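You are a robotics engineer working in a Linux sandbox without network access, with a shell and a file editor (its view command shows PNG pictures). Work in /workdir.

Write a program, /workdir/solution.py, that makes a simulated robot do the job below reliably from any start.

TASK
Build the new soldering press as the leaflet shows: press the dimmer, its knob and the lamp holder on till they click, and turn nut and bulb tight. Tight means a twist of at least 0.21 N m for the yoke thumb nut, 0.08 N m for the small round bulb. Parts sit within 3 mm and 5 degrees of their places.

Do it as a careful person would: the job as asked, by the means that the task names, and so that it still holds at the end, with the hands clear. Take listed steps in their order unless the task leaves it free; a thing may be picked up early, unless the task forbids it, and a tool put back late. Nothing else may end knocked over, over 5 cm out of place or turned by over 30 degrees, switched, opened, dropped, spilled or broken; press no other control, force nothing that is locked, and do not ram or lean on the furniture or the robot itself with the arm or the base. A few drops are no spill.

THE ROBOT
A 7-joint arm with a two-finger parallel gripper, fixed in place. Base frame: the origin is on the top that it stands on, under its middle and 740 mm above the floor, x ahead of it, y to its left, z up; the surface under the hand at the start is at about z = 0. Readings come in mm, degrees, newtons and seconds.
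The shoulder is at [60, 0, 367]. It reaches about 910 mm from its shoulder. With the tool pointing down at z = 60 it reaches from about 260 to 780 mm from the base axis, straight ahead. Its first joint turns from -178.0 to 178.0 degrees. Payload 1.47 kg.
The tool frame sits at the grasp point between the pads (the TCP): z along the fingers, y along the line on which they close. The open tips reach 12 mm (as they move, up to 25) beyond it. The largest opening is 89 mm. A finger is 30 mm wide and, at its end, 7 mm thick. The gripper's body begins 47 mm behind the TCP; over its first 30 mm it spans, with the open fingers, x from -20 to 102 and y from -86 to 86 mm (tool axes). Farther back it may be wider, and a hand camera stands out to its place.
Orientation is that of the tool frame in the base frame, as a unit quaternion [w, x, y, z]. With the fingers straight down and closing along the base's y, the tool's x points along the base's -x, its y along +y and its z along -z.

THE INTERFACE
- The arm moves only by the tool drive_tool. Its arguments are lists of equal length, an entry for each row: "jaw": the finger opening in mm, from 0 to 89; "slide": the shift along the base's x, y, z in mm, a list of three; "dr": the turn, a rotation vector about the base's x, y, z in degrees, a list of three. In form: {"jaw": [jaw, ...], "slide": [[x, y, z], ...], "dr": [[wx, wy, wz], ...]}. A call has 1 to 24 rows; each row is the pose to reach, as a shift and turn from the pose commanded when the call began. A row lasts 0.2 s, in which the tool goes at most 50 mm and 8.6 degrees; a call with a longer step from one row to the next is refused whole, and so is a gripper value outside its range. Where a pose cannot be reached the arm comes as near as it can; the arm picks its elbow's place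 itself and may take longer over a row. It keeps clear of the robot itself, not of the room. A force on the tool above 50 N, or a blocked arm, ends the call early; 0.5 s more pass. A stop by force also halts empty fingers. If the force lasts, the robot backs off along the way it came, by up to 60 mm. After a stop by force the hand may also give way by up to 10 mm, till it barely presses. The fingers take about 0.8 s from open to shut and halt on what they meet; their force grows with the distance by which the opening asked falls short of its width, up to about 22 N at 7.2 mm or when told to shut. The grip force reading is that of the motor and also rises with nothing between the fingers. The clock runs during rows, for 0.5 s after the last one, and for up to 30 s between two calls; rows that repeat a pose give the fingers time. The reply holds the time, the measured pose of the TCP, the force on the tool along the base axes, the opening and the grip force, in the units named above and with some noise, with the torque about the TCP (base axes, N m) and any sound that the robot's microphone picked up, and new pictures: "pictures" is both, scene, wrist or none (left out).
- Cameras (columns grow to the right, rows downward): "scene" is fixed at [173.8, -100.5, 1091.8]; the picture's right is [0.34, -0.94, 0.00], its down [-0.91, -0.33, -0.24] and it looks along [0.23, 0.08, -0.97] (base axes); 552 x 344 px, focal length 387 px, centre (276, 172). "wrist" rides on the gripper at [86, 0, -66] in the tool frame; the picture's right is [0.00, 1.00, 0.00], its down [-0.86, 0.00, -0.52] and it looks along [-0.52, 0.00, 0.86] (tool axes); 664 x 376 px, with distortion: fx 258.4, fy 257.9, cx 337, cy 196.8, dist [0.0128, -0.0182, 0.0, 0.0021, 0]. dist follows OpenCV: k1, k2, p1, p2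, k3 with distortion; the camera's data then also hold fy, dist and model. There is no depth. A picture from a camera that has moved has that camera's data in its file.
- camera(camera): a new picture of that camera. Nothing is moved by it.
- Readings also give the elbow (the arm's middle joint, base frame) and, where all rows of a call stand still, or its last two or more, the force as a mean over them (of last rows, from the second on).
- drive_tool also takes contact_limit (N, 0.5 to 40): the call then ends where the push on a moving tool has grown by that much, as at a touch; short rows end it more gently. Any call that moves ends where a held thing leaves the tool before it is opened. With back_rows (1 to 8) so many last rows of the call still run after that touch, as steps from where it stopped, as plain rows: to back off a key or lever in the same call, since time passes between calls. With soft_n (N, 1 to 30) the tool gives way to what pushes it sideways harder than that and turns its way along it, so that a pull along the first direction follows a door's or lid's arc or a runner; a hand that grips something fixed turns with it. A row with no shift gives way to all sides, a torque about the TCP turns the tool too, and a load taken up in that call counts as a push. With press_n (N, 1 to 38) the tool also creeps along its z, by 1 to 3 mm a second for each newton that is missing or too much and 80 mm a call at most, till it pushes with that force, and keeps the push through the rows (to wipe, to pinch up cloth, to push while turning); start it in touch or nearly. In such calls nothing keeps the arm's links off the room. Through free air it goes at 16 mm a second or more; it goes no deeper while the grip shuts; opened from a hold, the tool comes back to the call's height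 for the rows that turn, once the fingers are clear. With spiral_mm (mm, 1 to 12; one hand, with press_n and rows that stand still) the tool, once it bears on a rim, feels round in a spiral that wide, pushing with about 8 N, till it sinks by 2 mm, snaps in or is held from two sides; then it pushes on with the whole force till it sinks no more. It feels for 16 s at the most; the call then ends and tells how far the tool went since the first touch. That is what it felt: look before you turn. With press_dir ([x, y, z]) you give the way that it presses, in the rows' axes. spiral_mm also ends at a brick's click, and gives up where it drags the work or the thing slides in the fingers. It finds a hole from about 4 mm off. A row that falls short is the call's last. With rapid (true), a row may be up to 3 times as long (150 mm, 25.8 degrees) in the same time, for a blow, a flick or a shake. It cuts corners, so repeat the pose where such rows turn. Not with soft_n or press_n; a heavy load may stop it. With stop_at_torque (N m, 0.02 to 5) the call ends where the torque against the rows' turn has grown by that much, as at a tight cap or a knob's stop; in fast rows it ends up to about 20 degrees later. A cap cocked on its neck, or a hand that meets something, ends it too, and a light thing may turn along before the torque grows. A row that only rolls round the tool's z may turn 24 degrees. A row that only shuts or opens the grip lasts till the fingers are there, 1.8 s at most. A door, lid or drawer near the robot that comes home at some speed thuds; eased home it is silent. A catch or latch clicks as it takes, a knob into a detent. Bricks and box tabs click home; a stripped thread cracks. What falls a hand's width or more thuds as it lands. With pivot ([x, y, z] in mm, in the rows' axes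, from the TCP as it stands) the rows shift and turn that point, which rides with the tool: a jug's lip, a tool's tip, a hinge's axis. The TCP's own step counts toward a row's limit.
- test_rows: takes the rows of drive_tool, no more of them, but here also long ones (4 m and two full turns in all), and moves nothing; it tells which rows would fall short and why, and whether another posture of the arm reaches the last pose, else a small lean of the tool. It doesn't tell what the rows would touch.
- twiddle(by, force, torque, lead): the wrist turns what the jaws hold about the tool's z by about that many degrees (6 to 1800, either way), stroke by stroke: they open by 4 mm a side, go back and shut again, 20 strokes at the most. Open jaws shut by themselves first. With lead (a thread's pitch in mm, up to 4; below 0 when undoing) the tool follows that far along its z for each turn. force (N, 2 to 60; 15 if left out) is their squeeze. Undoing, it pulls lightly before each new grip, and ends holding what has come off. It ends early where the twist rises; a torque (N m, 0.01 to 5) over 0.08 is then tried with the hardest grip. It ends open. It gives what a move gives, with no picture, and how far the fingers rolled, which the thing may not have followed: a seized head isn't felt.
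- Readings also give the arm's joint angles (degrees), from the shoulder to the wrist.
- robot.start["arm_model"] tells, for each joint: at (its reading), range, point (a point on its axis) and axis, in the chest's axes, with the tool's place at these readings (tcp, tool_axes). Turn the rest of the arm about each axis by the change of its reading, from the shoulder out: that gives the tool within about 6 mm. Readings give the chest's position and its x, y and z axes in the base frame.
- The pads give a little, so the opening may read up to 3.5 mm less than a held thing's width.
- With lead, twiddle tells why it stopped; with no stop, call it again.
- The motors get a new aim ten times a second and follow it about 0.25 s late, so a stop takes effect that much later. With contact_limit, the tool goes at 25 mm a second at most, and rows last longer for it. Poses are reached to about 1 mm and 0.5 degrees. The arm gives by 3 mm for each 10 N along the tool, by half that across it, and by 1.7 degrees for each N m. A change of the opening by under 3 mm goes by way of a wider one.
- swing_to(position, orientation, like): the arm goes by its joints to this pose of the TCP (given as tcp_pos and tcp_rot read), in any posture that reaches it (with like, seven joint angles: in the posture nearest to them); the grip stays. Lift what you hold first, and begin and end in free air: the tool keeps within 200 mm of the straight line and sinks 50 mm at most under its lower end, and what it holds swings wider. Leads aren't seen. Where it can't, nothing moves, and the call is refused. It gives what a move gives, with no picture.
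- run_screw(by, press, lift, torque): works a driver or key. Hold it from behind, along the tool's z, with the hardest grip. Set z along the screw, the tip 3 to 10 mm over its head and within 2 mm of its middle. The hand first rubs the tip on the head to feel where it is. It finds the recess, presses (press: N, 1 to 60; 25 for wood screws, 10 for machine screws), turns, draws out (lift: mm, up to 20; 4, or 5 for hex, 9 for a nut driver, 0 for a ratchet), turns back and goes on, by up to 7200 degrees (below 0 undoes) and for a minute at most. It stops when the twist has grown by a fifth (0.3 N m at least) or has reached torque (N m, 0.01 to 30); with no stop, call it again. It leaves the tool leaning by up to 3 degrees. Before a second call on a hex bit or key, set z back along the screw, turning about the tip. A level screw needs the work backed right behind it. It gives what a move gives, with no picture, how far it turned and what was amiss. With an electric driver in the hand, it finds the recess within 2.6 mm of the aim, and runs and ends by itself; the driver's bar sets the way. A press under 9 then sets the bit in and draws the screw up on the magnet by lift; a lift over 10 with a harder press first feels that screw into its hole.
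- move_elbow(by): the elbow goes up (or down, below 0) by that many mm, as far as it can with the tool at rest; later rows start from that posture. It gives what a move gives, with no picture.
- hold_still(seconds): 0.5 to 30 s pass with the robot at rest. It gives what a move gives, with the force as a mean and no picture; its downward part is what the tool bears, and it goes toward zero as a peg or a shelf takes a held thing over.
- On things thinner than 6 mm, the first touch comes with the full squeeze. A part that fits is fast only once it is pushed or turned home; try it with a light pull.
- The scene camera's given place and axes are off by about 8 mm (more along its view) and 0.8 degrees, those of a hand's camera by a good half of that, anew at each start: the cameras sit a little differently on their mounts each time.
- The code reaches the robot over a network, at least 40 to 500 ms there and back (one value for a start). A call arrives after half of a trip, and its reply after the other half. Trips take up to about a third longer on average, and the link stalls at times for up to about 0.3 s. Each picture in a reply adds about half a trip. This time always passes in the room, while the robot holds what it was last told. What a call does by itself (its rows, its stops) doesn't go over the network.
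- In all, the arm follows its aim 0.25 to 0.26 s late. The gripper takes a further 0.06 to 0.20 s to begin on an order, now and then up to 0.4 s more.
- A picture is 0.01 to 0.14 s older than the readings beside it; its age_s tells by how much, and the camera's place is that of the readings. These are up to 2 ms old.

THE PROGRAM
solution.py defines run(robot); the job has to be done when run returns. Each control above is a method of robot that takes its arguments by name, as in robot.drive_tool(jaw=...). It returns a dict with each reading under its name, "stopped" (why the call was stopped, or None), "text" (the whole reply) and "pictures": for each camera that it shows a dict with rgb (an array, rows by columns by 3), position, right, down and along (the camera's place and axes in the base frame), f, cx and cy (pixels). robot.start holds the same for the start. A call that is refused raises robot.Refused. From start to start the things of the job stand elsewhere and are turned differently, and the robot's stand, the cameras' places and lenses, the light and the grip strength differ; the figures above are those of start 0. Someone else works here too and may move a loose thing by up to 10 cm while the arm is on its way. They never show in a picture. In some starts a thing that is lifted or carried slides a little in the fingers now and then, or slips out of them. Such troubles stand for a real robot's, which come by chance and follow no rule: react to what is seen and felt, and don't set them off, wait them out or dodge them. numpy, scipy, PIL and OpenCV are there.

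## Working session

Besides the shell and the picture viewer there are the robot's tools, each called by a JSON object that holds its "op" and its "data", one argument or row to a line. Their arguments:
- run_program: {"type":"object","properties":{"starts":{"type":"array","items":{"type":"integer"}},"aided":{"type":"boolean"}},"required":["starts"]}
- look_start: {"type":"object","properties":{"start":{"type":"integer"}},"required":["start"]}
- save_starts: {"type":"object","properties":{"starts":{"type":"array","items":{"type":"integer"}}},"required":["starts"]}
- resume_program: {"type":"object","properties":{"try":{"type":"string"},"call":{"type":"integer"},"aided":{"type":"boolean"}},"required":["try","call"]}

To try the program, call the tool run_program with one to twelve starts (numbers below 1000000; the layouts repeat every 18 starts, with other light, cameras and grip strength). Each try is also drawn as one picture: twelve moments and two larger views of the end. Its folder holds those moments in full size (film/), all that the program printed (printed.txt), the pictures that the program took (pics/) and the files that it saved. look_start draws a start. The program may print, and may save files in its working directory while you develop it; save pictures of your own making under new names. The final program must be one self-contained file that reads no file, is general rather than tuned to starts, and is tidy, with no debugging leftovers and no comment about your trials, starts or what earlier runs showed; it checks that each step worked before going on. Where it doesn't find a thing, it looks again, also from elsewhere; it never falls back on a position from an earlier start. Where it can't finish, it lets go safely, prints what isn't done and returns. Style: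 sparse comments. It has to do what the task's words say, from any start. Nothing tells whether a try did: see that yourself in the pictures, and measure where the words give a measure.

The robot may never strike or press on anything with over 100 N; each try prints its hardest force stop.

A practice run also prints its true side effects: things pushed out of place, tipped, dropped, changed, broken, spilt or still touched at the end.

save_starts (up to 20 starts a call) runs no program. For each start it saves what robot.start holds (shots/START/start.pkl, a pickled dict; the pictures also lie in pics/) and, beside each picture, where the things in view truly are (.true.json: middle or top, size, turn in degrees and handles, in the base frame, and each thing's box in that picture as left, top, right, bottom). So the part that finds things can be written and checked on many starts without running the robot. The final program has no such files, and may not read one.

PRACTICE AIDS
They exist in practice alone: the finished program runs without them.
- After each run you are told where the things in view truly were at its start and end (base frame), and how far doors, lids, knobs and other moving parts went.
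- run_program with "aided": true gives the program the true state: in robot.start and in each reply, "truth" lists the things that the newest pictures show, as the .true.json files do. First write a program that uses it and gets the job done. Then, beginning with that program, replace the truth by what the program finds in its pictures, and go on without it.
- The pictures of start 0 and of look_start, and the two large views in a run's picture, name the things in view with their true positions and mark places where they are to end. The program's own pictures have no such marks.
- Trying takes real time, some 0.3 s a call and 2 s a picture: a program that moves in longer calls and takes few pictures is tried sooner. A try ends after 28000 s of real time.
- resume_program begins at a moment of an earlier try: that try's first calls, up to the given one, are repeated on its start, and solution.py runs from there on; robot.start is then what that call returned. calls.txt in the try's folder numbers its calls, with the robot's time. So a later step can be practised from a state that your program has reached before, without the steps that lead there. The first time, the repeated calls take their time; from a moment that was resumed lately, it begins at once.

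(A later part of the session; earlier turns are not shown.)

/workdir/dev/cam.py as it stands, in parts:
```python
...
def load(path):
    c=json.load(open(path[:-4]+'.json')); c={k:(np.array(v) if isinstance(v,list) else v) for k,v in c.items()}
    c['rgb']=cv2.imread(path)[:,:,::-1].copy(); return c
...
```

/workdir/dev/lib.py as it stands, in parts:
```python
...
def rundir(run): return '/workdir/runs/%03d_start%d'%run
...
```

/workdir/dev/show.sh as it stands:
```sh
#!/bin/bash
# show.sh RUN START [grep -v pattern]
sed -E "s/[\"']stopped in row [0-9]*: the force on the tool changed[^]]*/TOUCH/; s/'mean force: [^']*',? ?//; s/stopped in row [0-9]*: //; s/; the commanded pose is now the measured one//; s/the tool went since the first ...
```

```bash
cd /workdir; for s in 7 12; do echo "### $s"; bash dev/show.sh 21 $s "held\|refit\|close \|before" 150 | sed -n '/===== holder/,$p' | head -100; done
```

```text
### 7
209/346s ===== holder
219/369s plan holder slant 0 hold 1.0 take 0.0 ahead 0.2  [0.0 0.0 47.1]
231/386s closed 35.6 36 25.0 [0.0 0.0 0.1]
237/394s in hand holder n 144 0.65 [0.1 0.1 -0.1] -0.1 0.65 [0.1 0.1 -0.1] -0.1 0.65 [0.1 0.1 -0.1] -0.4 
240/400s HEARD snap in drive_tool
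240/400s   at [0.1 0.4 0.9] F [3.4 1.9 -2.2] touch
241/403s press 3 [0.2 0.5 3.5] snaps 4 pops 1
248/411s seated? holder score 0.80 support 0.70 n 301 [0.5 0.5 1.1] tilt 0.6
248/411s ===== bulb
257/424s plan bulb slant 0 hold 4.0 take 0.0 ahead 0.1  [0.0 0.0 61.8]
274/454s closed 44.4 44.6 24.7 [-0.4 0.2 1.7]
280/464s in hand bulb n 94 0.28 [-0.2 -0.0 -0.2] 0.0 0.28 [-0.1 -0.0 -0.3] 0.0 0.28 [-0.3 0.0 -0.3] -2.1 
284/472s   at [0.1 -1.0 16.1] F [-0.4 0.3 -0.4] touch
286/474s   at [0.3 -2.6 14.6] F [-1.1 1.1 -0.5] touch
288/477s   at [-0.7 -0.2 17.4] F [0.0 0.3 -0.3] touch
290/480s   at [0.0 0.5 17.5] F [-0.1 -0.6 0.1] touch
292/483s   at [0.5 -0.0 17.3] F [0.2 -0.1 1.0] touch
294/486s   at [0.4 -0.5 16.4] F [-0.3 0.3 -0.3] touch
296/489s   at [1.0 0.5 18.1] F [0.0 0.5 1.5] touch
298/492s   at [-0.6 0.8 18.1] F [0.4 0.6 0.6] touch
300/495s   at [-1.3 0.1 17.7] F [-0.3 0.6 0.2] touch
302/498s   at [0.7 -0.9 16.2] F [0.1 -0.1 1.1] touch
304/501s   at [0.8 -1.2 15.9] F [0.4 0.6 0.2] touch
306/504s   at [-0.1 -0.9 16.2] F [0.2 0.9 1.7] touch
308/507s   at [1.0 0.4 17.8] F [-0.3 0.3 0.6] touch
310/510s   at [1.8 -0.7 17.3] F [0.8 1.0 1.1] touch
316/519s in hand bulb n 94 0.31 [-0.1 0.0 -0.0] 0.0 0.32 [-0.1 0.0 0.0] 0.0 0.32 [-0.1 0.0 0.2] 6.1 
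319/525s   at [0.1 -0.8 17.3] F [-0.3 -0.5 0.6] touch
321/528s   at [-0.6 -0.1 17.4] F [0.0 -0.5 0.6] touch
323/531s   at [1.1 1.2 15.4] F [-0.6 -0.5 0.3] touch
325/534s   at [1.0 0.7 15.7] F [-0.2 -0.8 -0.6] touch
327/537s   at [-0.1 1.2 16.2] F [0.1 0.1 -0.2] touch
329/540s   at [0.2 0.1 16.7] F [-0.5 -0.7 0.0] touch
331/543s   at [0.5 -0.7 16.7] F [0.2 -0.5 0.7] touch
333/546s   at [-0.9 0.5 17.7] F [0.3 0.4 -0.3] touch
335/549s   at [0.1 -1.5 17.7] F [0.0 -1.1 0.6] touch
337/552s   at [1.1 -1.5 17.3] F [-0.5 0.1 0.7] touch
339/555s   at [-0.7 0.8 17.1] F [0.1 -0.5 0.8] touch
341/559s   at [1.3 0.4 15.5] F [0.3 -2.8 2.0] touch
343/561s   at [-0.2 1.4 16.5] F [-0.6 -0.8 0.8] touch
345/564s   at [-1.3 -0.7 18.5] F [-0.5 -0.1 0.9] touch
347/568s   at [-0.6 0.8 17.1] F [-0.4 -0.4 1.4] touch
349/571s   at [-0.5 1.0 17.1] F [-0.4 -0.4 0.5] touch
351/574s   at [-1.5 1.7 18.7] F [0.1 -0.6 0.8] touch
353/577s   at [0.8 0.7 15.5] F [-1.3 -2.4 2.1] touch
355/579s   at [-0.1 1.1 16.4] F [-1.3 -0.4 1.8] touch
357/582s   at [1.2 -0.5 16.3] F [1.0 -1.6 0.7] touch
359/585s   at [-0.1 1.0 16.7] F [-0.6 -0.3 0.6] touch
361/588s   at [-1.1 -0.3 17.9] F [-1.1 -0.5 1.3] touch
363/591s   at [0.2 -0.5 17.0] F [-0.4 0.3 0.8] touch
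365/594s   at [-1.0 -0.1 17.6] F [-0.5 -0.4 0.9] touch
371/603s in hand bulb n 95 0.30 [-0.0 -0.1 -0.0] -0.0 0.30 [-0.1 -0.1 -0.1] -0.1 0.31 [-0.2 -0.1 0.0] -2.0 
375/610s   at [0.9 -1.6 15.1] F [0.5 1.2 0.4] touch
377/612s   at [0.3 -2.0 12.0] F [0.1 3.0 0.4] 
384/621s seated? bulb score 1.00 support 0.69 n 160 [-0.6 -0.2 7.2] tilt 1.4
396/637s   settled [0.2 -0.1 0.3] axis [-0.2 -0.0 63.8] stroke 100
397/639s    jaw 45.9 45.4 0.0 side 0.11 [0.1 0.1 0.0]
398/641s    jaw 44.6 46.4 0.8 side 0.06 [0.0 0.1 0.1]
399/643s    jaw 43.3 44.1 0.9 side -0.31 [-0.3 -0.2 0.2]
400/644s HEARD pop in drive_tool
400/644s    jaw 42.0 44.5 5.8 side -1.04 [-0.1 -1.1 0.3]
402/648s press again holder slant 40
410/662s closed 35.8 36 24.8 [0.1 -0.2 0.1]
411/664s HEARD snap in drive_tool
411/664s press 3 [-0.8 -0.6 3.3] snaps 5 pops 2
418/676s HEARD pop in drive_tool
bulb: the fingers met something at the bulb
419/678s ===== bulb
426/687s press again holder slant 40
433/698s HEARD snap in drive_tool
433/698s closed 35.4 36 24.4 [-0.8 -0.1 0.8]
434/700s press 3 [-2.4 -0.2 2.9] snaps 6 pops 3
452/724s   settled [-0.4 0.5 -0.3] axis [0.2 -0.5 63.8] stroke 100
453/725s    jaw 45.9 46.1 0.4 side -0.24 [0.0 -0.3 0.2]
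454/727s    jaw 44.6 45.3 0.4 side -0.78 [-0.4 -0.7 0.3]
455/729s HEARD pop in drive_tool
455/729s    jaw 43.3 44.0 1.0 side -0.57 [-0.5 -0.4 0.5]
456/730s    jaw 42.0 44.0 6.7 side -0.34 [-0.3 -0.2 0.4]
458/734s press again holder slant 40
468/749s HEARD snap in drive_tool
468/749s closed 35.7 36 24.8 [-0.7 -0.6 0.7]
469/751s press 3 [-1.3 -1.6 3.0] snaps 7 pops 4
476/763s   settled [0.1 -0.2 0.2] axis [1.6 -2.3 63.4] stroke 100
477/765s HEARD pop in drive_tool
477/765s    jaw 37.3 44.0 21.5 side -0.59 [-0.4 -0.5 0.3]
479/768s press again holder slant 40
491/785s HEARD snap in drive_tool
491/785s closed 35.5 36 25.0 [-1.3 -0.8 1.1]
492/787s press 3 [-1.5 -1.9 2.4] snaps 8 pops 5
bulb: the fingers met something at the bulb
500/802s ===== bulb
508/812s plan bulb slant 0 hold 4.0 take 0.1 ahead 0.1  [0.0 0.0 61.8]
517/826s closed 44.1 44.6 24.6 [-0.2 -0.3 0.2]
519/829s HEARD pop in drive_tool
523/834s in hand bulb n 92 0.36 [-0.1 -0.1 0.2] 0.0 0.38 [-0.2 -0.1 0.4] 0.0 0.39 [-0.8 -0.1 0.7] 1.6 
525/839s   at [-0.0 0.2 16.4] F [0.9 -0.4 -0.3] touch
527/841s   at [-0.6 -0.3 16.3] F [0.8 0.3 -0.3] touch
529/844s   at [0.8 0.0 16.5] F [0.7 0.2 0.5] touch
531/847s   at [0.8 1.3 16.4] F [-0.9 -0.6 0.7] touch
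533/850s   at [0.3 0.3 16.2] F [-0.5 0.2 0.9] touch
### 12
214/332s ===== holder
221/342s plan holder slant 0 hold 1.0 take 0.0 ahead 0.1  [0.0 0.0 47.1]
232/357s closed 36.3 36 28.3 [0.3 0.1 0.2]
237/362s in hand holder n 149 0.42 [0.3 0.1 0.3] -0.1 0.42 [0.1 0.1 0.5] -0.1 0.42 [0.1 0.1 0.6] -0.2 
243/372s   at [-0.3 0.6 1.6] F [0.7 0.4 1.5] touch
244/374s press 3 [-0.0 0.0 2.6] snaps 3 pops 1
245/376s HEARD snap in drive_tool
245/376s press 5 [-0.2 -0.8 3.9] snaps 4 pops 1
251/383s seated? holder score 0.69 support 0.61 n 302 [0.2 0.3 0.6] tilt 0.5
251/383s ===== bulb
259/393s plan bulb slant 60 hold 4.0 take 0.9 ahead 2.4  [0.0 9.1 56.6]
269/408s closed 44.2 44.6 28.4 [-0.0 0.0 0.1]
276/416s in hand bulb n 88 0.27 [0.0 0.0 0.3] -0.0 0.27 [0.2 0.1 0.2] -0.0 0.27 [0.2 0.1 0.2] -0.1 
278/421s   at [0.2 -0.1 11.8] F [0.1 0.0 0.6] 
285/428s seated? bulb score 0.99 support 0.58 n 148 [0.1 0.0 7.9] tilt 0.2
293/438s   settled [0.1 0.1 0.4] axis [-0.0 0.3 63.8] stroke 100
294/440s    jaw 45.9 45.6 0.1 side -0.11 [0.1 0.1 0.1]
295/441s    jaw 44.6 44.9 0.1 side 0.06 [0.2 -0.1 0.3]
296/443s    jaw 43.3 44.5 0.7 side 0.67 [0.0 -0.7 0.3]
297/445s    jaw 42.0 44.5 6.0 side 0.83 [-0.1 -0.8 0.6]
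298/448s HEARD pop in swing_to
300/450s turned twist -0.040 6.6 side 0.34 [-0.3 0.1 0.2] [0.3 -0.6 0.9]
302/453s press again holder slant 40
314/468s closed 35.7 36 27.9 [-0.6 -0.0 0.6]
315/470s HEARD snap in drive_tool
315/470s press 3 [-2.7 0.9 3.0] snaps 5 pops 2
333/491s   settled [0.3 -0.5 -0.7] axis [-0.4 0.0 62.7] stroke 100
334/493s    jaw 37.3 44.4 16.8 side -0.25 [-0.0 0.3 0.1]
335/496s HEARD pop in swing_to
337/498s turned twist 0.000 16.6 side 0.32 [-0.4 -0.1 0.8] [0.9 0.1 0.1]
339/501s press again holder slant 40
348/514s closed 35.2 36 28.3 [-0.4 0.2 0.1]
349/516s HEARD snap in drive_tool
349/516s press 3 [-1.4 0.4 3.2] snaps 6 pops 3
364/535s   settled [0.1 -0.2 0.9] axis [-0.1 -0.5 62.9] stroke 100
365/537s    jaw 37.3 44.2 17.2 side -0.33 [0.1 0.3 -0.1]
366/540s HEARD pop in swing_to
368/542s turned twist -0.010 16.4 side 0.42 [-0.4 0.1 0.5] [0.2 0.2 1.3]
370/545s press again holder slant 40
378/557s closed 35.8 36 27.5 [-0.3 0.0 0.1]
379/559s HEARD snap in drive_tool
379/559s press 3 [-1.8 0.7 2.8] snaps 7 pops 4
387/571s   settled [-0.1 0.0 -0.3] axis [-0.4 -0.1 62.9] stroke 100
388/573s    jaw 37.3 44.1 16.2 side 0.08 [-0.5 0.0 1.4]
391/579s turned twist -0.030 16.9 side -0.93 [0.9 -0.2 -3.0] [-0.5 -0.2 -1.2]
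394/584s   settled [0.0 0.2 0.4] axis [-0.7 -0.0 62.9] stroke 100
395/586s    jaw 37.3 45.1 17.1 side -0.02 [-0.1 0.0 0.3]
398/592s turned twist -0.030 17.0 side -0.77 [0.8 -0.1 -0.6] [-0.2 -0.3 -0.3]
407/604s   settled [0.1 0.3 -0.7] axis [-0.7 -0.1 62.9] stroke 100
408/606s    jaw 37.3 44.1 16.9 side 0.15 [-0.2 -0.1 0.4]
409/608s HEARD pop in swing_to
411/611s turned twist -0.005 16.5 side -0.06 [0.0 -0.1 0.1] [-0.0 -0.2 0.1]
413/614s press again holder slant 40
421/626s closed 36.0 36 28.3 [-0.9 0.4 0.4]
422/628s press 3 [-3.2 0.4 3.3] snaps 7 pops 5
423/630s HEARD snap in drive_tool
423/630s press 5 [-2.8 1.2 4.2] snaps 8 pops 5
441/651s   settled [-0.0 -0.0 0.1] axis [-0.6 -0.0 62.9] stroke 100
442/654s    jaw 37.3 45.0 16.6 side 0.00 [-0.1 0.0 0.1]
443/656s HEARD pop in swing_to
445/659s turned twist 0.010 17.0 side -0.11 [0.1 -0.1 0.2] [0.2 -0.2 0.9]
447/662s press again holder slant 40
455/673s closed 35.2 36 27.9 [0.0 -0.2 0.1]
456/675s HEARD snap in drive_tool
456/675s press 3 [-1.1 0.2 2.1] snaps 9 pops 6
470/692s   settled [-0.1 0.0 -1.3] axis [-0.2 -0.5 62.9] stroke 100
471/694s    jaw 37.3 44.7 16.8 side -0.21 [0.1 0.2 0.3]
474/700s turned twist -0.010 16.4 side -1.10 [1.0 -0.5 -3.3] [0.0 0.1 -2.0]
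478/706s   settled [-0.2 -0.0 0.7] axis [1.4 -1.0 62.9] stroke 100
479/709s    jaw 37.3 44.4 16.5 side -0.22 [-0.1 0.2 0.0]
480/712s HEARD pop in swing_to
482/714s turned twist 0.005 16.7 side 0.22 [-0.3 -0.1 1.7] [-0.8 0.2 1.6]
484/717s press again holder slant 40
493/730s closed 35.2 36 27.6 [-0.2 0.0 0.3]
494/732s HEARD snap in drive_tool
494/732s press 3 [-1.2 0.2 3.4] snaps 10 pops 7
501/743s   settled [0.0 -0.2 -0.9] axis [1.2 -0.2 62.9] stroke 100
502/745s    jaw 37.3 44.6 19.0 side -0.20 [-0.1 0.2 0.2]
503/748s HEARD pop in swing_to
505/750s turned twist -0.020 16.6 side 2.60 [-2.7 0.3 2.7] [-0.5 0.2 0.0]
507/753s press again holder slant 40
518/768s closed 36.0 36 27.7 [-0.2 -0.0 0.1]
519/770s HEARD snap in drive_tool
519/770s press 3 [-1.1 0.3 3.1] snaps 11 pops 8
531/785s   settled [-0.2 -0.1 0.6] axis [1.2 -0.6 62.8] stroke 100
532/787s    jaw 37.3 44.3 16.7 side 0.14 [-0.0 -0.1 0.2]
533/790s HEARD pop in swing_to
535/792s turned twist 0.010 16.8 side 2.02 [-1.7 1.3 0.4] [-0.6 -0.0 0.9]
537/795s press again holder slant 40
550/812s HEARD snap in drive_tool
550/812s closed 35.7 36 28.1 [-1.4 0.0 0.8]
551/814s press 3 [-3.7 0.0 3.2] snaps 12 pops 9
567/834s   settled [0.2 0.2 -1.3] axis [0.9 -0.3 63.9] stroke 100
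568/836s HEARD pop in drive_tool
568/836s    jaw 37.3 44.3 17.0 side 0.50 [0.2 -0.6 0.5]
570/839s press again holder slant 40
578/850s HEARD snap in drive_tool
578/850s closed 34.9 36 27.4 [0.7 -0.8 0.1]
579/852s press 3 [-1.1 -0.7 3.9] snaps 13 pops 10
586/864s   settled [0.1 0.1 -0.3] axis [1.7 -1.0 64.1] stroke 100
```

```bash
cd /workdir; tail -8 runs/018_start7/notes.txt | cut -c1-170; cat > /tmp/a.py <<'E'
exec(open('/workdir/dev/lib.py').read())
np.set_printoptions(precision=1,suppress=True,linewidth=200)
for s in (12,0,14,7):
    log=pickle.load(open(rundir((21,s))+'/log.pkl','rb')); last=None; print('##',s)
    for i,(n,kw,r) in enumerate(log):
        if not isinstance(r,dict) or 'tcp_pos' not in r: continue
        if n=='swing_to' and last['opening']<46 and last['opening']>43 and np.linalg.norm(np.array(r['tcp_pos'])-last['tcp_pos'])<5:
            print(i,'g%.0f'%last['grasp_force'],'F0',np.array(last.get('mean force') or last['ft_force']),'dq',np.array(r['joint angles'])-last['joint angles'],'dp',np.array(r['tcp_pos'])-last['tcp_pos'],'F1',np.array(r['ft_force']),'dt %.1f'%(r['t']-last['t']),r.get('heard',''))
        last=r
E
python /tmp/a.py
```

```text
23/455s roll [-0.4 0.1 -0.3] [30.9 14.4 -5.8 142.2 3.3 23.6 -101.4] F [1.5 0.5 -1.0] M [0.0 -3.0 14.0] 44.2 6.4   (lder 43.0 -2.0 0)
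24/456s open [0.0 0.2 -0.1] [30.9 14.4 -5.8 142.2 3.3 23.7 -101.0] F [0.0 0.3 -0.2] M [0.0 2.0 5.0] 49.6 0.0   (lder 43.0 -2.0 0)
25/458s side 2.0 [1.3 1.2 -0.3] [30.9 14.6 -5.8 141.8 3.3 23.8 -101.0] F [-0.2 -0.1 -0.1] M [4.0 0.0 3.0] 49.6 0.1   (lder 43.0 -2.0 0)
26/459s side 2.5 [2.4 1.0 -0.4] [30.8 14.8 -5.7 141.6 3.3 23.9 -101.1] F [-0.4 0.1 -0.1] M [2.0 4.0 1.0] 49.6 0.5   (lder 43.0 -2.0 0)
27/460s side 3.0 [2.3 1.6 0.3] [30.9 14.7 -5.7 141.5 3.3 24.1 -101.0] F [-1.2 -0.7 -0.2] M [-2.0 3.0 -3.0] 50.0 0.7   (lder 43.0 -2.0 0)
28/462s side 3.5 [2.5 1.5 0.2] [30.9 14.7 -5.7 141.5 3.3 24.1 -101.0] F [-2.4 -0.3 0.1] M [2.0 8.0 -4.0] 50.0 0.4   (lder 43.0 -2.0 0)
29/463s side 4.0 [2.8 1.6 0.1] [30.9 14.8 -5.7 141.3 3.3 24.3 -100.9] F [-3.4 -1.4 0.4] M [-5.0 6.0 -4.0] 50.5 2.0   (lder 43.0 -2.0 0)
30/465s side 4.5 [4.5 2.2 0.0] [30.8 15.0 -5.7 141.1 3.3 24.1 -101.0] F [-0.6 -0.3 0.5] M [3.0 1.0 2.0] 49.4 0.1 pop  (lder 45.0 0.0 2)
## 12
298 g6 F0 [-0.1 -0.8  0.6] dq [ 0.   0.1 -0.1 -0.3  0.   0.4 99.8] dp [ 0.3 -0.2  0.3] F1 [0.4 0.7 0.2] dt 2.9 pop
335 g17 F0 [-0.   0.3  0.1] dq [ -0.3   0.    0.3  -0.1  -0.4   0.1 100.2] dp [0.6 0.2 0.4] F1 [ 0.4 -0.1  0.6] dt 2.9 pop
366 g17 F0 [ 0.1  0.3 -0.1] dq [ -0.2   0.    0.2  -0.1  -0.2   0.2 100.1] dp [0.4 0.5 0.3] F1 [-0.1 -0.1  0. ] dt 2.8 pop
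389 g16 F0 [-0.5  0.   1.4] dq [ 2.   0.1 -1.9  0.1  1.3 -0.1 98.9] dp [-0.6 -0.2 -1.2] F1 [ 0.7 -0.7 -2.8] dt 3.5 
396 g17 F0 [-0.1  0.   0.3] dq [  0.3   0.1  -0.2   0.2  -0.3  -0.4 100. ] dp [-0.4 -0.3 -0.9] F1 [ 1.4 -0.8  0.2] dt 3.6 
409 g17 F0 [-0.2 -0.1  0.4] dq [ 1.  -0.1 -0.9  0.   0.5  0.2 99.8] dp [-0.2 -0.1  0.4] F1 [-0.2  0.6 -0.1] dt 2.8 pop
443 g17 F0 [-0.1  0.   0.1] dq [-0.2  0.   0.1  0.   0.3  0.1 99.6] dp [ 0.1 -0.3  0.5] F1 [ 0.5 -1.   0.1] dt 2.8 pop
472 g17 F0 [0.1 0.2 0.3] dq [ 0.5  0.1 -0.4 -0.2  0.3  0.1 99.8] dp [ 0.2  0.1 -1. ] F1 [ 2.  -0.2 -1.9] dt 3.6 
480 g16 F0 [-0.1  0.2  0. ] dq [ 0.7 -0.1 -0.6 -0.2  0.1  0.5 99.9] dp [-0.4  0.2  0.8] F1 [-1.1  0.3  0.7] dt 2.9 pop
503 g19 F0 [-0.1  0.2  0.2] dq [ 0.7  0.  -0.7 -0.2  0.9  0.7 99.7] dp [-0.5  0.2  0.7] F1 [-2.   0.5  2.8] dt 2.8 pop
533 g17 F0 [-0.  -0.1  0.2] dq [ -0.2   0.    0.3  -0.2  -0.3   0.4 100.3] dp [-0.2  0.3  0.2] F1 [-2.1  0.7  0.3] dt 3.1 pop
588 g17 F0 [ 0.  -0.1  0.1] dq [ 1.4 -0.1 -1.3  0.   1.1  0.2 99.3] dp [-0.7  0.8  0.4] F1 [-2.7  0.1  3.4] dt 2.9 pop
613 g17 F0 [ 0.  -0.3  0.4] dq [ 0.8 -0.2 -0.7  0.2  0.2  0.  99.9] dp [-0.5  0.5  0.8] F1 [-1.  -1.1  3.4] dt 2.9 pop
637 g16 F0 [-0.1  0.2  0.3] dq [ 1.1  0.  -0.9 -0.2  0.7  0.6 99.9] dp [-0.3  0.6  0.7] F1 [-2.7  1.3  3.2] dt 2.9 pop
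661 g19 F0 [-1.1 -1.2  0.6] dq [ 0.3 -0.2 -0.3  0.1  0.6  0.1 99.3] dp [-0.7  0.1  0.3] F1 [-1.3 -0.8  0. ] dt 2.9 pop
## 0
274 g4 F0 [0.1 0.  0.4] dq [ 3.2 -0.3 -2.8 -0.2  1.4  0.4 99. ] dp [0.6 0.1 1.2] F1 [-0.6 -0.2  0.4] dt 3.5 pop
299 g17 F0 [-0.8 -0.9  1.8] dq [ 1.6  0.1 -1.5 -0.2  1.   0.2 99.3] dp [ 0.2 -0.3 -0.2] F1 [0.7 0.3 0.5] dt 2.7 pop
376 g5 F0 [-0.2 -0.1  0.2] dq [ 4.2  0.1 -3.9 -0.1  1.5  0.1 99.1] dp [ 0.3  0.1 -0.1] F1 [ 0.6 -0.5  0.2] dt 2.7 
395 g20 F0 [-0.   0.1  0.2] dq [ 0.4  0.1 -0.4  0.   0.2  0.   2.2] dp [ 0.  -0.2  0. ] F1 [ 0.2 -0.9  1.6] dt 1.0 
## 14
427 g3 F0 [ 0.  -0.1  0.2] dq [ 0.8 -0.1 -0.7 -0.1  0.3  0.5 99.8] dp [ 0.2 -0.4  1.4] F1 [0.3 0.1 0.2] dt 3.6 pop
468 g26 F0 [-0.  -0.   0.4] dq [ 1.9  0.1 -1.8  0.   1.6 -0.1 98.7] dp [-0.2 -0.1 -0.8] F1 [ 1.  -1.4 -3.1] dt 3.6 
476 g26 F0 [-0.1 -0.1  0.4] dq [ 0.5  0.1 -0.5  0.1  0.4 -0.3 99.8] dp [ 0.  -0.2 -0.8] F1 [ 1.7 -1.5  0.2] dt 3.7 
485 g27 F0 [-0.2  1.   1.2] dq [ 1.4  0.  -1.4 -0.2  0.7  0.7 99.8] dp [-0.7 -0.2  0.6] F1 [-2.5 -1.   0.6] dt 2.9 pop
518 g27 F0 [-0.1  0.5  0.4] dq [ 2.1  0.  -2.  -0.1  1.1  0.5 99.5] dp [0.  0.6 0.7] F1 [-1.5 -0.3  1.3] dt 2.9 pop
546 g27 F0 [-0.7  0.9  0.8] dq [ 1.4 -0.1 -1.5  0.1  1.   0.1 99.2] dp [-0.9 -0.3  0.2] F1 [-2.2 -0.9  0.5] dt 2.8 pop
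574 g26 F0 [0.2 0.1 0.1] dq [ -0.1   0.1   0.1  -0.1  -0.2   0.3 100.3] dp [-1.2 -0.4 -0.2] F1 [-3.7 -1.6  0.8] dt 2.9 pop
608 g27 F0 [-0.5 -1.1  0.2] dq [ -0.5  -0.1   0.6   0.   -0.9   0.2 100.9] dp [-0.2  0.8  0.6] F1 [-2.1  0.3  2.7] dt 2.9 pop
662 g8 F0 [-0.2  0.1  1.8] dq [ 2.2  0.  -2.1  0.   1.8  0.1 98.7] dp [0.3 0.2 0.3] F1 [ 0.  -0.5  1.1] dt 2.8 pop
695 g27 F0 [1.3 0.6 1.4] dq [  0.3   0.2  -0.3  -0.4  -0.3   0.8 100.6] dp [-0.8  0.  -0.4] F1 [-3.3 -0.3  1. ] dt 2.9 pop
730 g27 F0 [-0.2  0.5  0.4] dq [ -0.6   0.    0.6  -0.3  -0.7   0.6 100.5] dp [-0.1  0.   0.6] F1 [-1.1 -0.7 -0.3] dt 2.9 pop
772 g27 F0 [-0.1 -1.   0.4] dq [ 1.8  0.1 -1.7 -0.2  1.1  0.5 99.2] dp [-0.3 -0.1  0. ] F1 [-1.7 -1.3  1.2] dt 2.9 pop
## 7
314 g25 F0 [-0.4  0.8 -0.1] dq [  15.    -0.2  -15.     0.6    1.4   -0.6 -120.8] dp [-1.8 -0.9 -1.7] F1 [-0.7  0.4 -0.5] dt 3.4 
369 g24 F0 [ 1.   1.3 -0.4] dq [  2.2   0.2  -2.3  -0.7   0.3   0.6 119.5] dp [3.5 0.3 2.2] F1 [0.8 0.3 0.1] dt 3.3 
521 g25 F0 [-0.7 -0.4 -0.9] dq [ -3.9  -0.3   4.2   0.2  -0.6  -0.1 -88.9] dp [-1.5  2.1  0.8] F1 [-0.5  0.3 -0.5] dt 2.7 
554 g24 F0 [-0.8 -0.1 -0.9] dq [ -0.9   0.    1.    0.3  -0.4  -0.9 -59.4] dp [ 0.3  1.6 -0.6] F1 [-0.3 -0.2 -0.6] dt 2.2 
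601 g2 F0 [-0.2 -0.4  0.3] dq [  0.8   0.   -0.8  -0.2   0.4   0.4 100. ] dp [0.  0.  0.5] F1 [0.5 0.  1.4] dt 2.9 pop
634 g19 F0 [-0.3 -0.4  0.4] dq [ 2.   0.1 -1.9  0.   1.  -0.2 99.1] dp [ 0.2  0.2 -0.9] F1 [2.6 0.3 0.5] dt 3.8 
```

```bash
cd /workdir; for s in 0 14; do echo "### $s"; bash dev/show.sh 21 $s "held\|refit\|close \|before" 150 | sed -n '/===== bulb/,$p' | head -42; done
```

```text
### 0
209/300s ===== bulb
217/308s plan bulb slant 20 hold 4.0 take 0.4 ahead 0.3  [0.0 3.6 61.2]
226/322s closed 44.5 44.6 21.7 [0.0 -0.1 0.0]
232/329s in hand bulb n 90 0.34 [-0.6 0.1 -1.2] 0.0 0.37 [-0.5 0.1 -1.4] -0.0 0.39 [-0.6 0.1 -1.4] -2.0 
234/333s   at [0.7 0.6 16.7] F [-1.5 -0.6 -0.2] touch
236/335s   at [0.5 1.7 17.0] F [-0.9 -1.2 1.2] touch
238/337s   at [-0.1 0.2 17.9] F [-1.2 -0.3 1.0] touch
240/340s   at [0.2 -0.4 16.9] F [0.6 0.1 0.4] touch
242/342s   at [-0.7 -0.8 17.7] F [-0.1 -0.9 0.2] touch
244/345s   at [-0.7 -0.1 17.5] F [0.2 0.1 0.3] touch
246/348s   at [1.2 0.3 11.5] F [0.0 -2.7 -0.3] 
253/355s seated? bulb score 1.00 support 0.64 n 149 [0.1 -0.5 7.4] tilt 0.7
269/370s   settled [-0.3 0.2 -0.6] axis [-0.1 -0.1 63.8] stroke 100
270/372s    jaw 45.9 45.5 0.1 side -0.06 [-0.1 0.1 -0.0]
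271/373s    jaw 44.6 44.8 0.0 side 0.22 [-0.2 -0.2 -0.0]
272/374s    jaw 43.3 44.2 0.7 side 0.18 [-0.2 -0.1 -0.0]
273/376s    jaw 42.0 44.2 4.2 side -0.05 [0.1 0.0 0.4]
274/379s HEARD pop in swing_to
276/381s turned twist -0.025 4.6 side -0.18 [0.2 0.1 0.0] [-0.4 -0.3 0.4]
278/385s press again holder slant 40
286/396s closed 35.0 36 21.6 [0.1 -0.1 0.2]
287/398s HEARD snap in drive_tool
287/398s press 3 [-0.5 -0.7 2.2] snaps 4 pops 1
297/410s   settled [-0.1 0.0 -1.2] axis [-1.1 0.4 62.5] stroke 100
298/411s    jaw 37.3 44.3 17.2 side 1.04 [-0.8 -0.9 1.8]
299/414s HEARD pop in swing_to
301/416s turned twist -0.015 17.2 side 0.30 [-0.3 -0.1 -0.0] [0.8 1.4 -0.0]
303/419s press again holder slant 40
313/432s HEARD snap in drive_tool
313/432s closed 35.6 36 21.9 [-0.6 -0.3 0.4]
314/434s press 3 [-1.6 -0.3 3.5] snaps 5 pops 2
321/443s HEARD pop in drive_tool
bulb: the fingers met something at the bulb
322/445s ===== bulb
328/451s press again holder slant 40
343/469s HEARD snap in drive_tool
343/469s closed 35.6 36 22.2 [0.6 1.4 0.7]
344/471s press 3 [-1.3 3.0 3.9] snaps 6 pops 3
354/483s   settled [-0.1 0.0 -0.7] axis [-1.3 -0.1 63.8] stroke 100
355/485s    jaw 45.9 46.2 0.8 side -0.08 [0.0 0.1 -0.1]
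356/486s    jaw 44.6 45.5 0.0 side -0.23 [0.1 0.2 -0.2]
357/487s    jaw 43.3 44.5 1.2 side -0.99 [0.2 1.0 0.3]
### 14
377/540s ===== bulb
384/549s plan bulb slant 0 hold 4.0 take 0.0 ahead 0.0  [0.0 0.0 61.8]
398/567s closed 45.1 44.6 28.3 [-0.1 0.1 0.2]
404/573s in hand bulb n 98 0.36 [0.0 -0.2 0.0] -0.1 0.36 [-0.1 -0.2 0.2] -0.1 0.36 [0.0 -0.2 0.0] -0.3 
406/577s   at [-0.3 0.1 9.3] F [-0.2 0.5 0.1] 
415/592s seated? bulb score 0.90 support 0.62 n 159 [-0.1 0.4 7.3] tilt 1.2
423/605s   settled [-0.2 0.1 1.2] axis [-0.3 0.3 63.8] stroke 100
424/607s    jaw 45.9 46.5 0.1 side -0.01 [0.1 0.0 0.0]
425/608s    jaw 44.6 44.9 0.0 side 0.07 [-0.0 -0.1 0.1]
426/610s    jaw 43.3 44.6 2.6 side 0.13 [0.0 -0.1 0.2]
427/614s HEARD pop in swing_to
429/616s turned twist -0.025 2.8 side -0.15 [0.1 -0.1 -0.1] [-0.3 -0.0 1.7]
431/620s press again holder slant 40
446/638s closed 35.8 36 28.6 [-0.3 -0.4 0.3]
447/640s press 3 [-1.5 0.5 3.3] snaps 3 pops 1
448/642s HEARD snap in drive_tool
448/642s press 5 [-2.5 0.2 4.6] snaps 4 pops 1
466/664s   settled [-0.0 0.1 0.1] axis [-0.8 0.1 62.7] stroke 100
467/666s    jaw 37.3 43.8 26.4 side 0.05 [-0.0 -0.0 0.4]
470/672s turned twist -0.005 27.1 side -0.80 [0.6 -0.6 -3.1] [-0.2 -0.1 -0.5]
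474/679s   settled [-0.3 -0.0 -0.1] axis [-0.8 0.2 62.7] stroke 100
475/681s    jaw 37.3 44.5 26.3 side 0.13 [-0.1 -0.1 0.4]
478/687s turned twist -0.005 26.9 side -1.15 [1.0 -0.7 -0.0] [-0.2 -0.1 -0.6]
483/695s   settled [-0.3 0.0 -0.0] axis [0.5 -0.6 62.7] stroke 100
484/697s    jaw 37.3 43.9 27.4 side -0.91 [-0.2 1.0 1.2]
485/700s HEARD pop in swing_to
487/702s turned twist 0.020 26.9 side 1.74 [-2.2 -0.6 0.6] [-0.9 -0.2 0.8]
489/705s press again holder slant 40
501/724s closed 35.1 36 27.3 [0.0 -0.1 0.2]
502/726s HEARD snap in drive_tool
502/726s press 3 [-1.6 0.5 2.8] snaps 5 pops 2
516/747s   settled [-0.1 -0.2 1.6] axis [0.6 -0.2 62.7] stroke 100
517/748s    jaw 37.3 45.1 27.1 side -0.42 [-0.1 0.5 0.4]
518/751s HEARD pop in swing_to
520/754s turned twist 0.020 26.9 side 2.25 [-2.3 0.5 1.6] [-0.2 0.3 2.4]
522/757s press again holder slant 40
531/770s closed 36.0 36 27.5 [-0.2 -0.3 0.2]
532/772s press 3 [-0.8 -0.6 2.8] snaps 5 pops 3
533/774s HEARD snap in drive_tool
533/774s press 5 [-2.2 0.0 4.7] snaps 6 pops 3
544/789s   settled [-0.2 -0.2 1.1] axis [0.6 -0.4 62.7] stroke 100
545/791s    jaw 37.3 44.9 26.7 side -0.70 [-0.7 0.9 0.8]
```

```bash
cd /workdir; grep "swing\|still\|there" runs/020_start7/notes.txt | cut -c1-120; python - <<'E'
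import pickle
log=pickle.load(open('/workdir/runs/021_start14/log.pkl','rb'))
for i in (426,427,428): print(log[i][0],log[i][1],'\n',log[i][2]['text'][:900],'\n')
E
```

```text
5/510s there 509.5 [2.0 -1.6 0.6] [9.8 13.8 13.4 142.1 -7.0 24.5 -159.9] F -0.10 -0.20 0.20 M [-3.0 -1.0 2.0] 56.1 0.0 
6/511s still 510.9 [1.8 -1.4 0.8] [9.8 13.8 13.5 142.2 -6.9 24.5 -159.9] F 0.06 -0.11 0.11 M [1.0 0.0 1.0] 56.1 0.1 
7/512s still 512.2 [1.8 -1.4 0.8] [9.8 13.8 13.5 142.2 -6.9 24.5 -159.9] F 0.13 0.34 -0.01 M [-2.0 0.0 3.0] 56.1 0.1 
8/514s still 513.7 [1.8 -1.4 0.8] [9.8 13.8 13.5 142.2 -6.9 24.5 -159.9] F 0.21 0.08 0.17 M [0.0 2.0 0.0] 56.1 0.0 
9/515s still 515.0 [1.8 -1.4 0.8] [9.8 13.8 13.5 142.2 -6.9 24.5 -159.9] F 0.02 0.08 0.09 M [0.0 -2.0 1.0] 56.1 0.1 
10/516s swing 0 516.3 [0.2 0.0 0.0] [22.8 13.4 1.6 142.3 -0.8 24.3 -164.3] F -0.20 0.40 0.00 M [1.0 0.0 -1.0] 56.1 0.1 
11/520s swing 150 520.2 [0.1 0.3 -0.1] [25.6 13.4 -1.0 142.2 0.6 24.5 -15.4] F -0.40 -0.30 -0.50 M [0.0 1.0 -1.0] 56.1 0
12/524s swing 0 524.1 [0.0 0.4 -0.2] [21.1 13.4 3.3 142.4 -1.6 24.2 -163.6] F 0.20 -0.60 1.00 M [2.0 -1.0 -1.0] 56.1 0.0
13/528s swing 150 528.0 [0.1 0.4 0.0] [24.4 13.5 0.2 142.2 -0.4 24.4 -14.5] F -0.20 0.10 -0.50 M [0.0 -1.0 1.0] 56.1 0.0
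14/532s HEARD pop in swing_to
14/532s swing 300 531.9 [0.3 0.1 -0.2] [25.4 13.5 -0.7 142.2 0.0 24.4 135.0] F 0.30 -0.30 -0.30 M [0.0 2.0 -3.0] 56.1 0.
15/539s swing 0 538.8 [0.1 0.0 -0.2] [22.8 13.4 1.7 142.4 -0.6 24.2 -164.7] F 0.00 0.40 0.80 M [0.0 -1.0 1.0] 56.1 0.0 
16/540s swing 25 540.2 [0.0 0.4 -0.3] [26.3 13.4 -1.6 142.4 1.3 24.1 -140.8] F -0.20 -0.20 -0.80 M [2.0 -2.0 0.0] 56.1 0
17/542s swing 0 541.7 [0.0 0.5 -0.3] [21.4 13.4 3.0 142.4 -1.5 24.2 -164.0] F 0.30 -0.40 -0.20 M [-2.0 2.0 -1.0] 56.1 0.
18/543s swing 25 543.2 [0.1 0.1 0.0] [24.9 13.4 -0.3 142.4 0.5 24.2 -140.4] F 0.60 1.00 0.40 M [0.0 0.0 -1.0] 56.1 0.0 
19/545s swing 0 544.7 [0.1 0.1 0.0] [20.0 13.4 4.2 142.4 -2.3 24.2 -163.5] F 0.40 -0.30 -0.20 M [0.0 0.0 0.0] 56.1 0.1 
20/546s swing 0 545.7 [0.1 0.1 0.0] [20.1 13.4 4.2 142.4 -2.2 24.2 -163.5] F -0.10 -0.10 0.70 M [2.0 0.0 0.0] 56.1 0.0 
21/547s still 547.1 [0.1 0.1 0.0] [20.1 13.4 4.2 142.4 -2.2 24.2 -163.5] F 0.04 0.01 -0.11 M [-1.0 -2.0 0.0] 56.1 0.0 
22/548s still 548.5 [0.1 0.1 0.0] [20.1 13.4 4.2 142.4 -2.2 24.2 -163.5] F -0.22 0.01 -0.02 M [2.0 0.0 0.0] 56.1 0.1 
23/550s still 549.9 [0.1 0.1 0.0] [20.1 13.4 4.2 142.4 -2.2 24.2 -163.5] F -0.33 -0.13 -0.22 M [3.0 -3.0 2.0] 56.1 0.0 
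24/551s swing 0 550.9 [0.1 0.1 0.0] [20.1 13.4 4.2 142.4 -2.2 24.2 -163.5] F -0.20 -0.20 -0.10 M [3.0 2.0 1.0] 56.1 0.0 
25/552s swing 0 551.9 [0.1 0.1 0.0] [20.1 13.4 4.2 142.4 -2.2 24.2 -163.5] F 0.90 0.50 -0.10 M [2.0 5.0 0.0] 56.1 0.0 
26/553s swing 0 552.9 [0.1 0.1 0.0] [20.1 13.4 4.2 142.4 -2.2 24.2 -163.5] F -0.40 -0.10 0.20 M [2.0 0.0 -1.0] 56.1 0.1 
27/554s swing 0 553.9 [0.1 0.1 0.0] [20.1 13.4 4.2 142.4 -2.2 24.2 -163.5] F -0.20 -0.50 1.10 M [0.0 3.0 3.0] 56.1 0.1 
28/555s swing 0 554.9 [1.1 -0.1 0.0] [20.0 13.5 4.2 142.2 -2.3 24.3 -163.5] F -0.40 -0.30 0.00 M [1.0 -2.0 -2.0] 56.1 0.
29/556s swing 0 555.9 [1.0 0.0 0.0] [20.0 13.5 4.2 142.2 -2.3 24.3 -163.5] F 0.20 0.40 0.20 M [-4.0 2.0 -2.0] 56.1 0.1 
30/557s swing 0 556.9 [-0.1 -0.2 -0.1] [20.0 13.4 4.2 142.4 -2.3 24.2 -163.4] F -0.20 -0.50 -0.30 M [0.0 0.0 -2.0] 56.1 
31/558s swing 0 557.9 [-0.1 -0.2 -0.1] [20.0 13.4 4.2 142.4 -2.3 24.2 -163.5] F -0.50 -0.30 0.50 M [4.0 0.0 -5.0] 56.1 0
32/559s swing 0 558.9 [-0.1 -0.2 -0.1] [20.0 13.4 4.2 142.4 -2.3 24.2 -163.5] F -0.30 -0.50 -1.00 M [3.0 -1.0 -3.0] 56.1
33/560s swing 0 559.9 [-0.1 0.8 -0.1] [20.1 13.5 4.3 142.3 -2.3 24.2 -163.3] F -0.80 0.20 0.30 M [-2.0 1.0 -2.0] 56.1 0.
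34/561s swing 0 560.9 [-0.1 0.7 -0.1] [20.1 13.5 4.3 142.3 -2.3 24.2 -163.3] F 0.10 0.60 0.60 M [1.0 2.0 -2.0] 56.1 0.3 
35/562s swing 0 561.9 [-0.1 0.7 -0.1] [20.1 13.5 4.3 142.3 -2.3 24.2 -163.3] F -0.20 0.00 0.20 M [0.0 0.0 3.0] 56.1 0.2 
36/563s swing 0 562.9 [-0.1 -0.1 -0.1] [20.0 13.4 4.2 142.4 -2.3 24.2 -163.5] F 0.20 -0.40 0.00 M [-1.0 1.0 0.0] 56.1 0.
37/564s swing 0 563.9 [-0.1 -0.1 0.0] [20.0 13.4 4.2 142.4 -2.3 24.2 -163.5] F 0.00 0.10 0.20 M [2.0 0.0 0.0] 56.1 0.1 
38/565s swing 0 564.9 [0.1 -0.1 0.8] [20.0 13.2 4.3 142.4 -2.2 24.4 -163.5] F -0.80 -0.40 0.30 M [1.0 2.0 -1.0] 56.1 0.1
39/566s swing 0 565.9 [0.1 -0.1 0.8] [20.0 13.3 4.3 142.4 -2.2 24.4 -163.5] F -0.10 0.80 -0.20 M [0.0 3.0 1.0] 56.1 0.1 
40/567s swing 0 566.9 [0.1 -0.3 -0.2] [20.0 13.4 4.3 142.4 -2.3 24.2 -163.4] F -0.60 -0.50 -0.60 M [2.0 1.0 -2.0] 56.1 0
51/586s swing 90 586.5 [-0.1 0.3 -0.1] [23.6 13.5 1.0 142.3 -0.7 24.4 -74.3] F 1.10 0.30 0.10 M [0.0 -3.0 1.0] 55.9 0.4 
drive_tool {'jaw': [43.300000000000004, 43.300000000000004, 43.300000000000004], 'slide': [[0.0, 0.0, 0.0], [0.0, 0.0, 0.0], [0.0, 0.0, 0.0]], 'dr': [[0.0, 0.0, 0.0], [0.0, 0.0, 0.0], [0.0, 0.0, 0.0]]} 
 t: 610.3
tcp_pos: [502.6, -242.5, 107.7]
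tcp_rot: [-0.002, 0.993, -0.117, 0.001]
ft_force: [-0.2, 0.1, 0.1]
mean force: [0.03, -0.14, 0.18]
ft_torque: [0.0, 0.01, 0.0]
opening: 44.6
grasp_force: 2.6
joint angles: [-28.6, 27.3, -0.2, 120.6, 0.7, 32.0, -15.9]
elbow: [220.1, -86.7, 603.7]
joints allow a turn about the tool's z of: [230.0, -200.0]
chest position: [-0.2, 0.0, 367.0]
chest axes: [[1.0, 0.0, 0.0], [0.0, 1.0, 0.0], [0.0, 0.0, 1.0]] 

swing_to {'position': [502.6, -242.5, 107.7], 'orientation': [np.float64(0.002051883346444857), np.float64(-0.5487314130913727), np.float64(0.8359957147027818), np.float64(0.0008894155737967194)], 'like': [-28.6, 27.3, -0.2, 120.6, 0.7, 32.0, 84.1]} 
 t: 613.9
tcp_pos: [502.8, -242.9, 109.1]
tcp_rot: [0.0, -0.548, 0.836, 0.001]
ft_force: [0.3, 0.1, 0.2]
ft_torque: [0.0, 0.01, -0.04]
opening: 44.6
grasp_force: 2.8
joint angles: [-27.8, 27.2, -0.9, 120.5, 1.0, 32.5, 83.9]
elbow: [217.7, -83.8, 602.1]
chest position: [-0.2, 0.0, 367.0]
chest axes: [[1.0, 0.0, 0.0], [0.0, 1.0, 0.0], [0.0, 0.0, 1.0]]
heard: pop 

hold_still {'seconds': 0.5} 
 t: 615.1
tcp_pos: [502.4, -242.6, 108.3]
tcp_rot: [0.0, -0.549, 0.836, 0.001]
ft_force: [-0.4, -0.7, -0.7]
mean force: [-0.28, -0.03, -0.08]
ft_torque: [0.02, -0.01, -0.04]
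opening: 44.6
grasp_force: 2.8
joint angles: [-27.8, 27.2, -0.9, 120.5, 1.0, 32.4, 83.9]
elbow: [217.7, -83.8, 602.1]
chest position: [-0.2, 0.0, 367.0]
chest axes: [[1.0, 0.0, 0.0], [0.0, 1.0, 0.0], [0.0, 0.0, 1.0]] 
```

```bash
cd /workdir; python - <<'E'
import pickle
for s in (7,12):
    log=pickle.load(open('/workdir/runs/010_start%d/log.pkl'%s,'rb'))
    for i,(n,kw,r) in enumerate(log):
        if n=='twiddle':
            p=log[i-1][2]
            print(s,i,kw,p.get('t'),p.get('joint angles'),p.get('tcp_pos'),'\n   ',r['t'],r['joint angles'],r['tcp_pos'],r.get('heard'),r['stopped'],[l for l in r['text'].splitlines() if 'roll' in l or 'twist' in l])
E
bash dev/show.sh 21 3 "held\|refit\|in hand" 150 | sed -n '/===== holder/,$p' | head -50
```

```text
7 241 {'by': 720, 'force': 22, 'torque': 0.12, 'lead': 3.6} 392.2 [10.9, 14.1, 12.7, 141.4, -5.8, 26.0, -106.8] [429.6, 168.3, 113.1] 
    395.6 [12.5, 14.0, 11.1, 141.4, -5.2, 26.1, -96.3] [429.5, 167.9, 112.9] pop it has come off its thread and is still held ['fingers rolled: 11.0']
7 242 {'by': 720, 'force': 22, 'torque': 0.12, 'lead': 3.6} 395.6 [12.5, 14.0, 11.1, 141.4, -5.2, 26.1, -96.3] [429.5, 167.9, 112.9] 
    461.1 [23.0, 14.0, 1.1, 140.3, 0.9, 26.2, 19.7] [437.8, 170.3, 116.0] None None ['fingers rolled: 584.0']
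254/356s ===== holder
263/367s close holder 2 score 1.02 support 0.70 n 283 (1.0 0.8) [-0.0 18.6]
263/367s plan holder slant 40 hold 1.8 take 2.5 ahead 1.5  [0.0 15.2 44.6]
269/378s before holder score 1.05 support 0.71 n 151 (0.8 0.3) (0.2 0.2)
273/384s closed 34.8 36 28.2 [0.2 0.0 -0.1]
288/403s   at [0.6 0.5 1.9] F [-1.0 -0.1 0.1] touch
289/405s press 3 [-0.6 0.2 2.4] snaps 3 pops 1
290/407s HEARD snap in drive_tool
290/407s press 5 [-1.2 0.6 4.0] snaps 4 pops 1
296/413s seated? holder score 0.82 support 0.66 n 291 [0.2 0.4 0.9] tilt 0.2
296/413s ===== bulb
304/422s close bulb 2 score 1.05 support 0.70 n 160 (2.3 2.0) [1.0 -0.1]
304/422s plan bulb slant 30 hold 4.0 take 1.5 ahead 0.7  [0.0 -5.3 60.4]
310/429s before bulb score 1.19 support 0.93 n 70 (0.6 0.1) (0.2 0.8)
315/436s closed 44.0 44.6 27.9 [-0.1 -0.1 0.1]
323/449s   at [0.1 -0.5 13.6] F [0.2 -0.4 -0.1] 
329/455s seated? bulb score 1.16 support 0.70 n 146 [0.2 -0.0 7.7] tilt 0.6
339/468s   settled [-0.1 0.2 0.9] axis [-0.1 -0.1 63.8] stroke 100
340/469s    jaw 45.9 45.5 0.0 side 0.04 [-0.2 0.0 -0.1]
341/470s    jaw 44.6 44.7 0.2 side 0.11 [0.3 -0.2 0.0]
342/472s    jaw 43.3 44.5 3.5 side 0.42 [-0.3 -0.4 0.4]
345/478s turned twist 0.010 2.4 side -0.84 [0.8 -0.2 -3.0] [-0.2 0.0 0.1]
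347/482s   settled [-0.0 0.2 0.8] axis [-0.1 -0.2 63.8] stroke 100
348/483s    jaw 45.9 45.8 0.2 side -0.16 [0.2 0.1 0.1]
349/485s    jaw 44.6 44.9 0.1 side 0.08 [-0.0 -0.1 0.0]
350/486s    jaw 43.3 44.3 1.1 side 0.25 [0.1 -0.3 0.2]
351/488s    jaw 42.0 44.3 6.3 side 0.05 [0.0 -0.1 0.4]
354/494s turned twist -0.030 6.3 side -0.99 [0.8 -0.7 0.2] [0.0 0.2 -0.0]
361/504s   settled [0.3 0.2 0.2] axis [-0.1 -0.3 63.8] stroke 100
362/505s    jaw 45.9 45.6 0.0 side -0.05 [0.1 0.0 -0.1]
363/506s    jaw 44.6 45.6 0.2 side 0.08 [-0.1 -0.1 0.0]
364/508s    jaw 43.3 44.2 1.5 side 0.18 [-0.2 -0.1 0.1]
365/509s    jaw 42.0 44.2 6.1 side 0.16 [-0.1 -0.1 0.3]
368/515s turned twist 0.000 5.2 side -0.64 [0.6 -0.2 -3.0] [-0.3 -0.1 -0.6]
377/527s   settled [0.0 0.1 -0.1] axis [-0.2 -0.2 63.8] stroke 100
378/528s    jaw 45.9 46.6 0.0 side 0.26 [0.4 -0.4 0.1]
379/530s    jaw 44.6 44.5 0.3 side 0.29 [-0.1 -0.3 0.1]
380/531s    jaw 43.3 44.5 1.7 side 0.60 [-0.3 -0.5 0.3]
381/533s    jaw 42.0 44.5 6.7 side 0.17 [-0.1 -0.1 0.3]
384/539s turned twist -0.025 6.0 side -1.32 [1.3 -0.4 -2.9] [0.2 0.4 -1.3]
387/544s   settled [0.1 0.2 -0.6] axis [0.0 -0.4 63.8] stroke 100
388/546s    jaw 45.9 45.6 0.1 side -0.01 [0.1 -0.0 0.1]
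389/548s    jaw 44.6 44.6 0.0 side -0.14 [0.0 0.1 0.2]
390/550s    jaw 43.3 44.0 1.1 side 0.06 [0.1 -0.1 0.0]
391/551s    jaw 42.0 44.0 7.3 side 0.24 [-0.1 -0.2 0.2]
394/557s turned twist -0.015 6.7 side -0.89 [0.8 -0.5 -0.2] [-0.3 0.1 -1.4]
407/572s   settled [0.7 -0.8 0.1] axis [-0.1 -0.2 63.8] stroke 100
408/573s    jaw 45.9 46.2 0.1 side -0.08 [-0.1 0.1 0.3]
409/575s    jaw 44.6 44.7 0.9 side 0.08 [0.1 -0.1 0.2]
410/577s    jaw 43.3 44.7 2.4 side -0.67 [1.5 0.3 0.5]Traceback (most recent call last):
  File "<stdin>", line 3, in <module>
FileNotFoundError: [Errno 2] No such file or directory: '/workdir/runs/010_start12/log.pkl'
```

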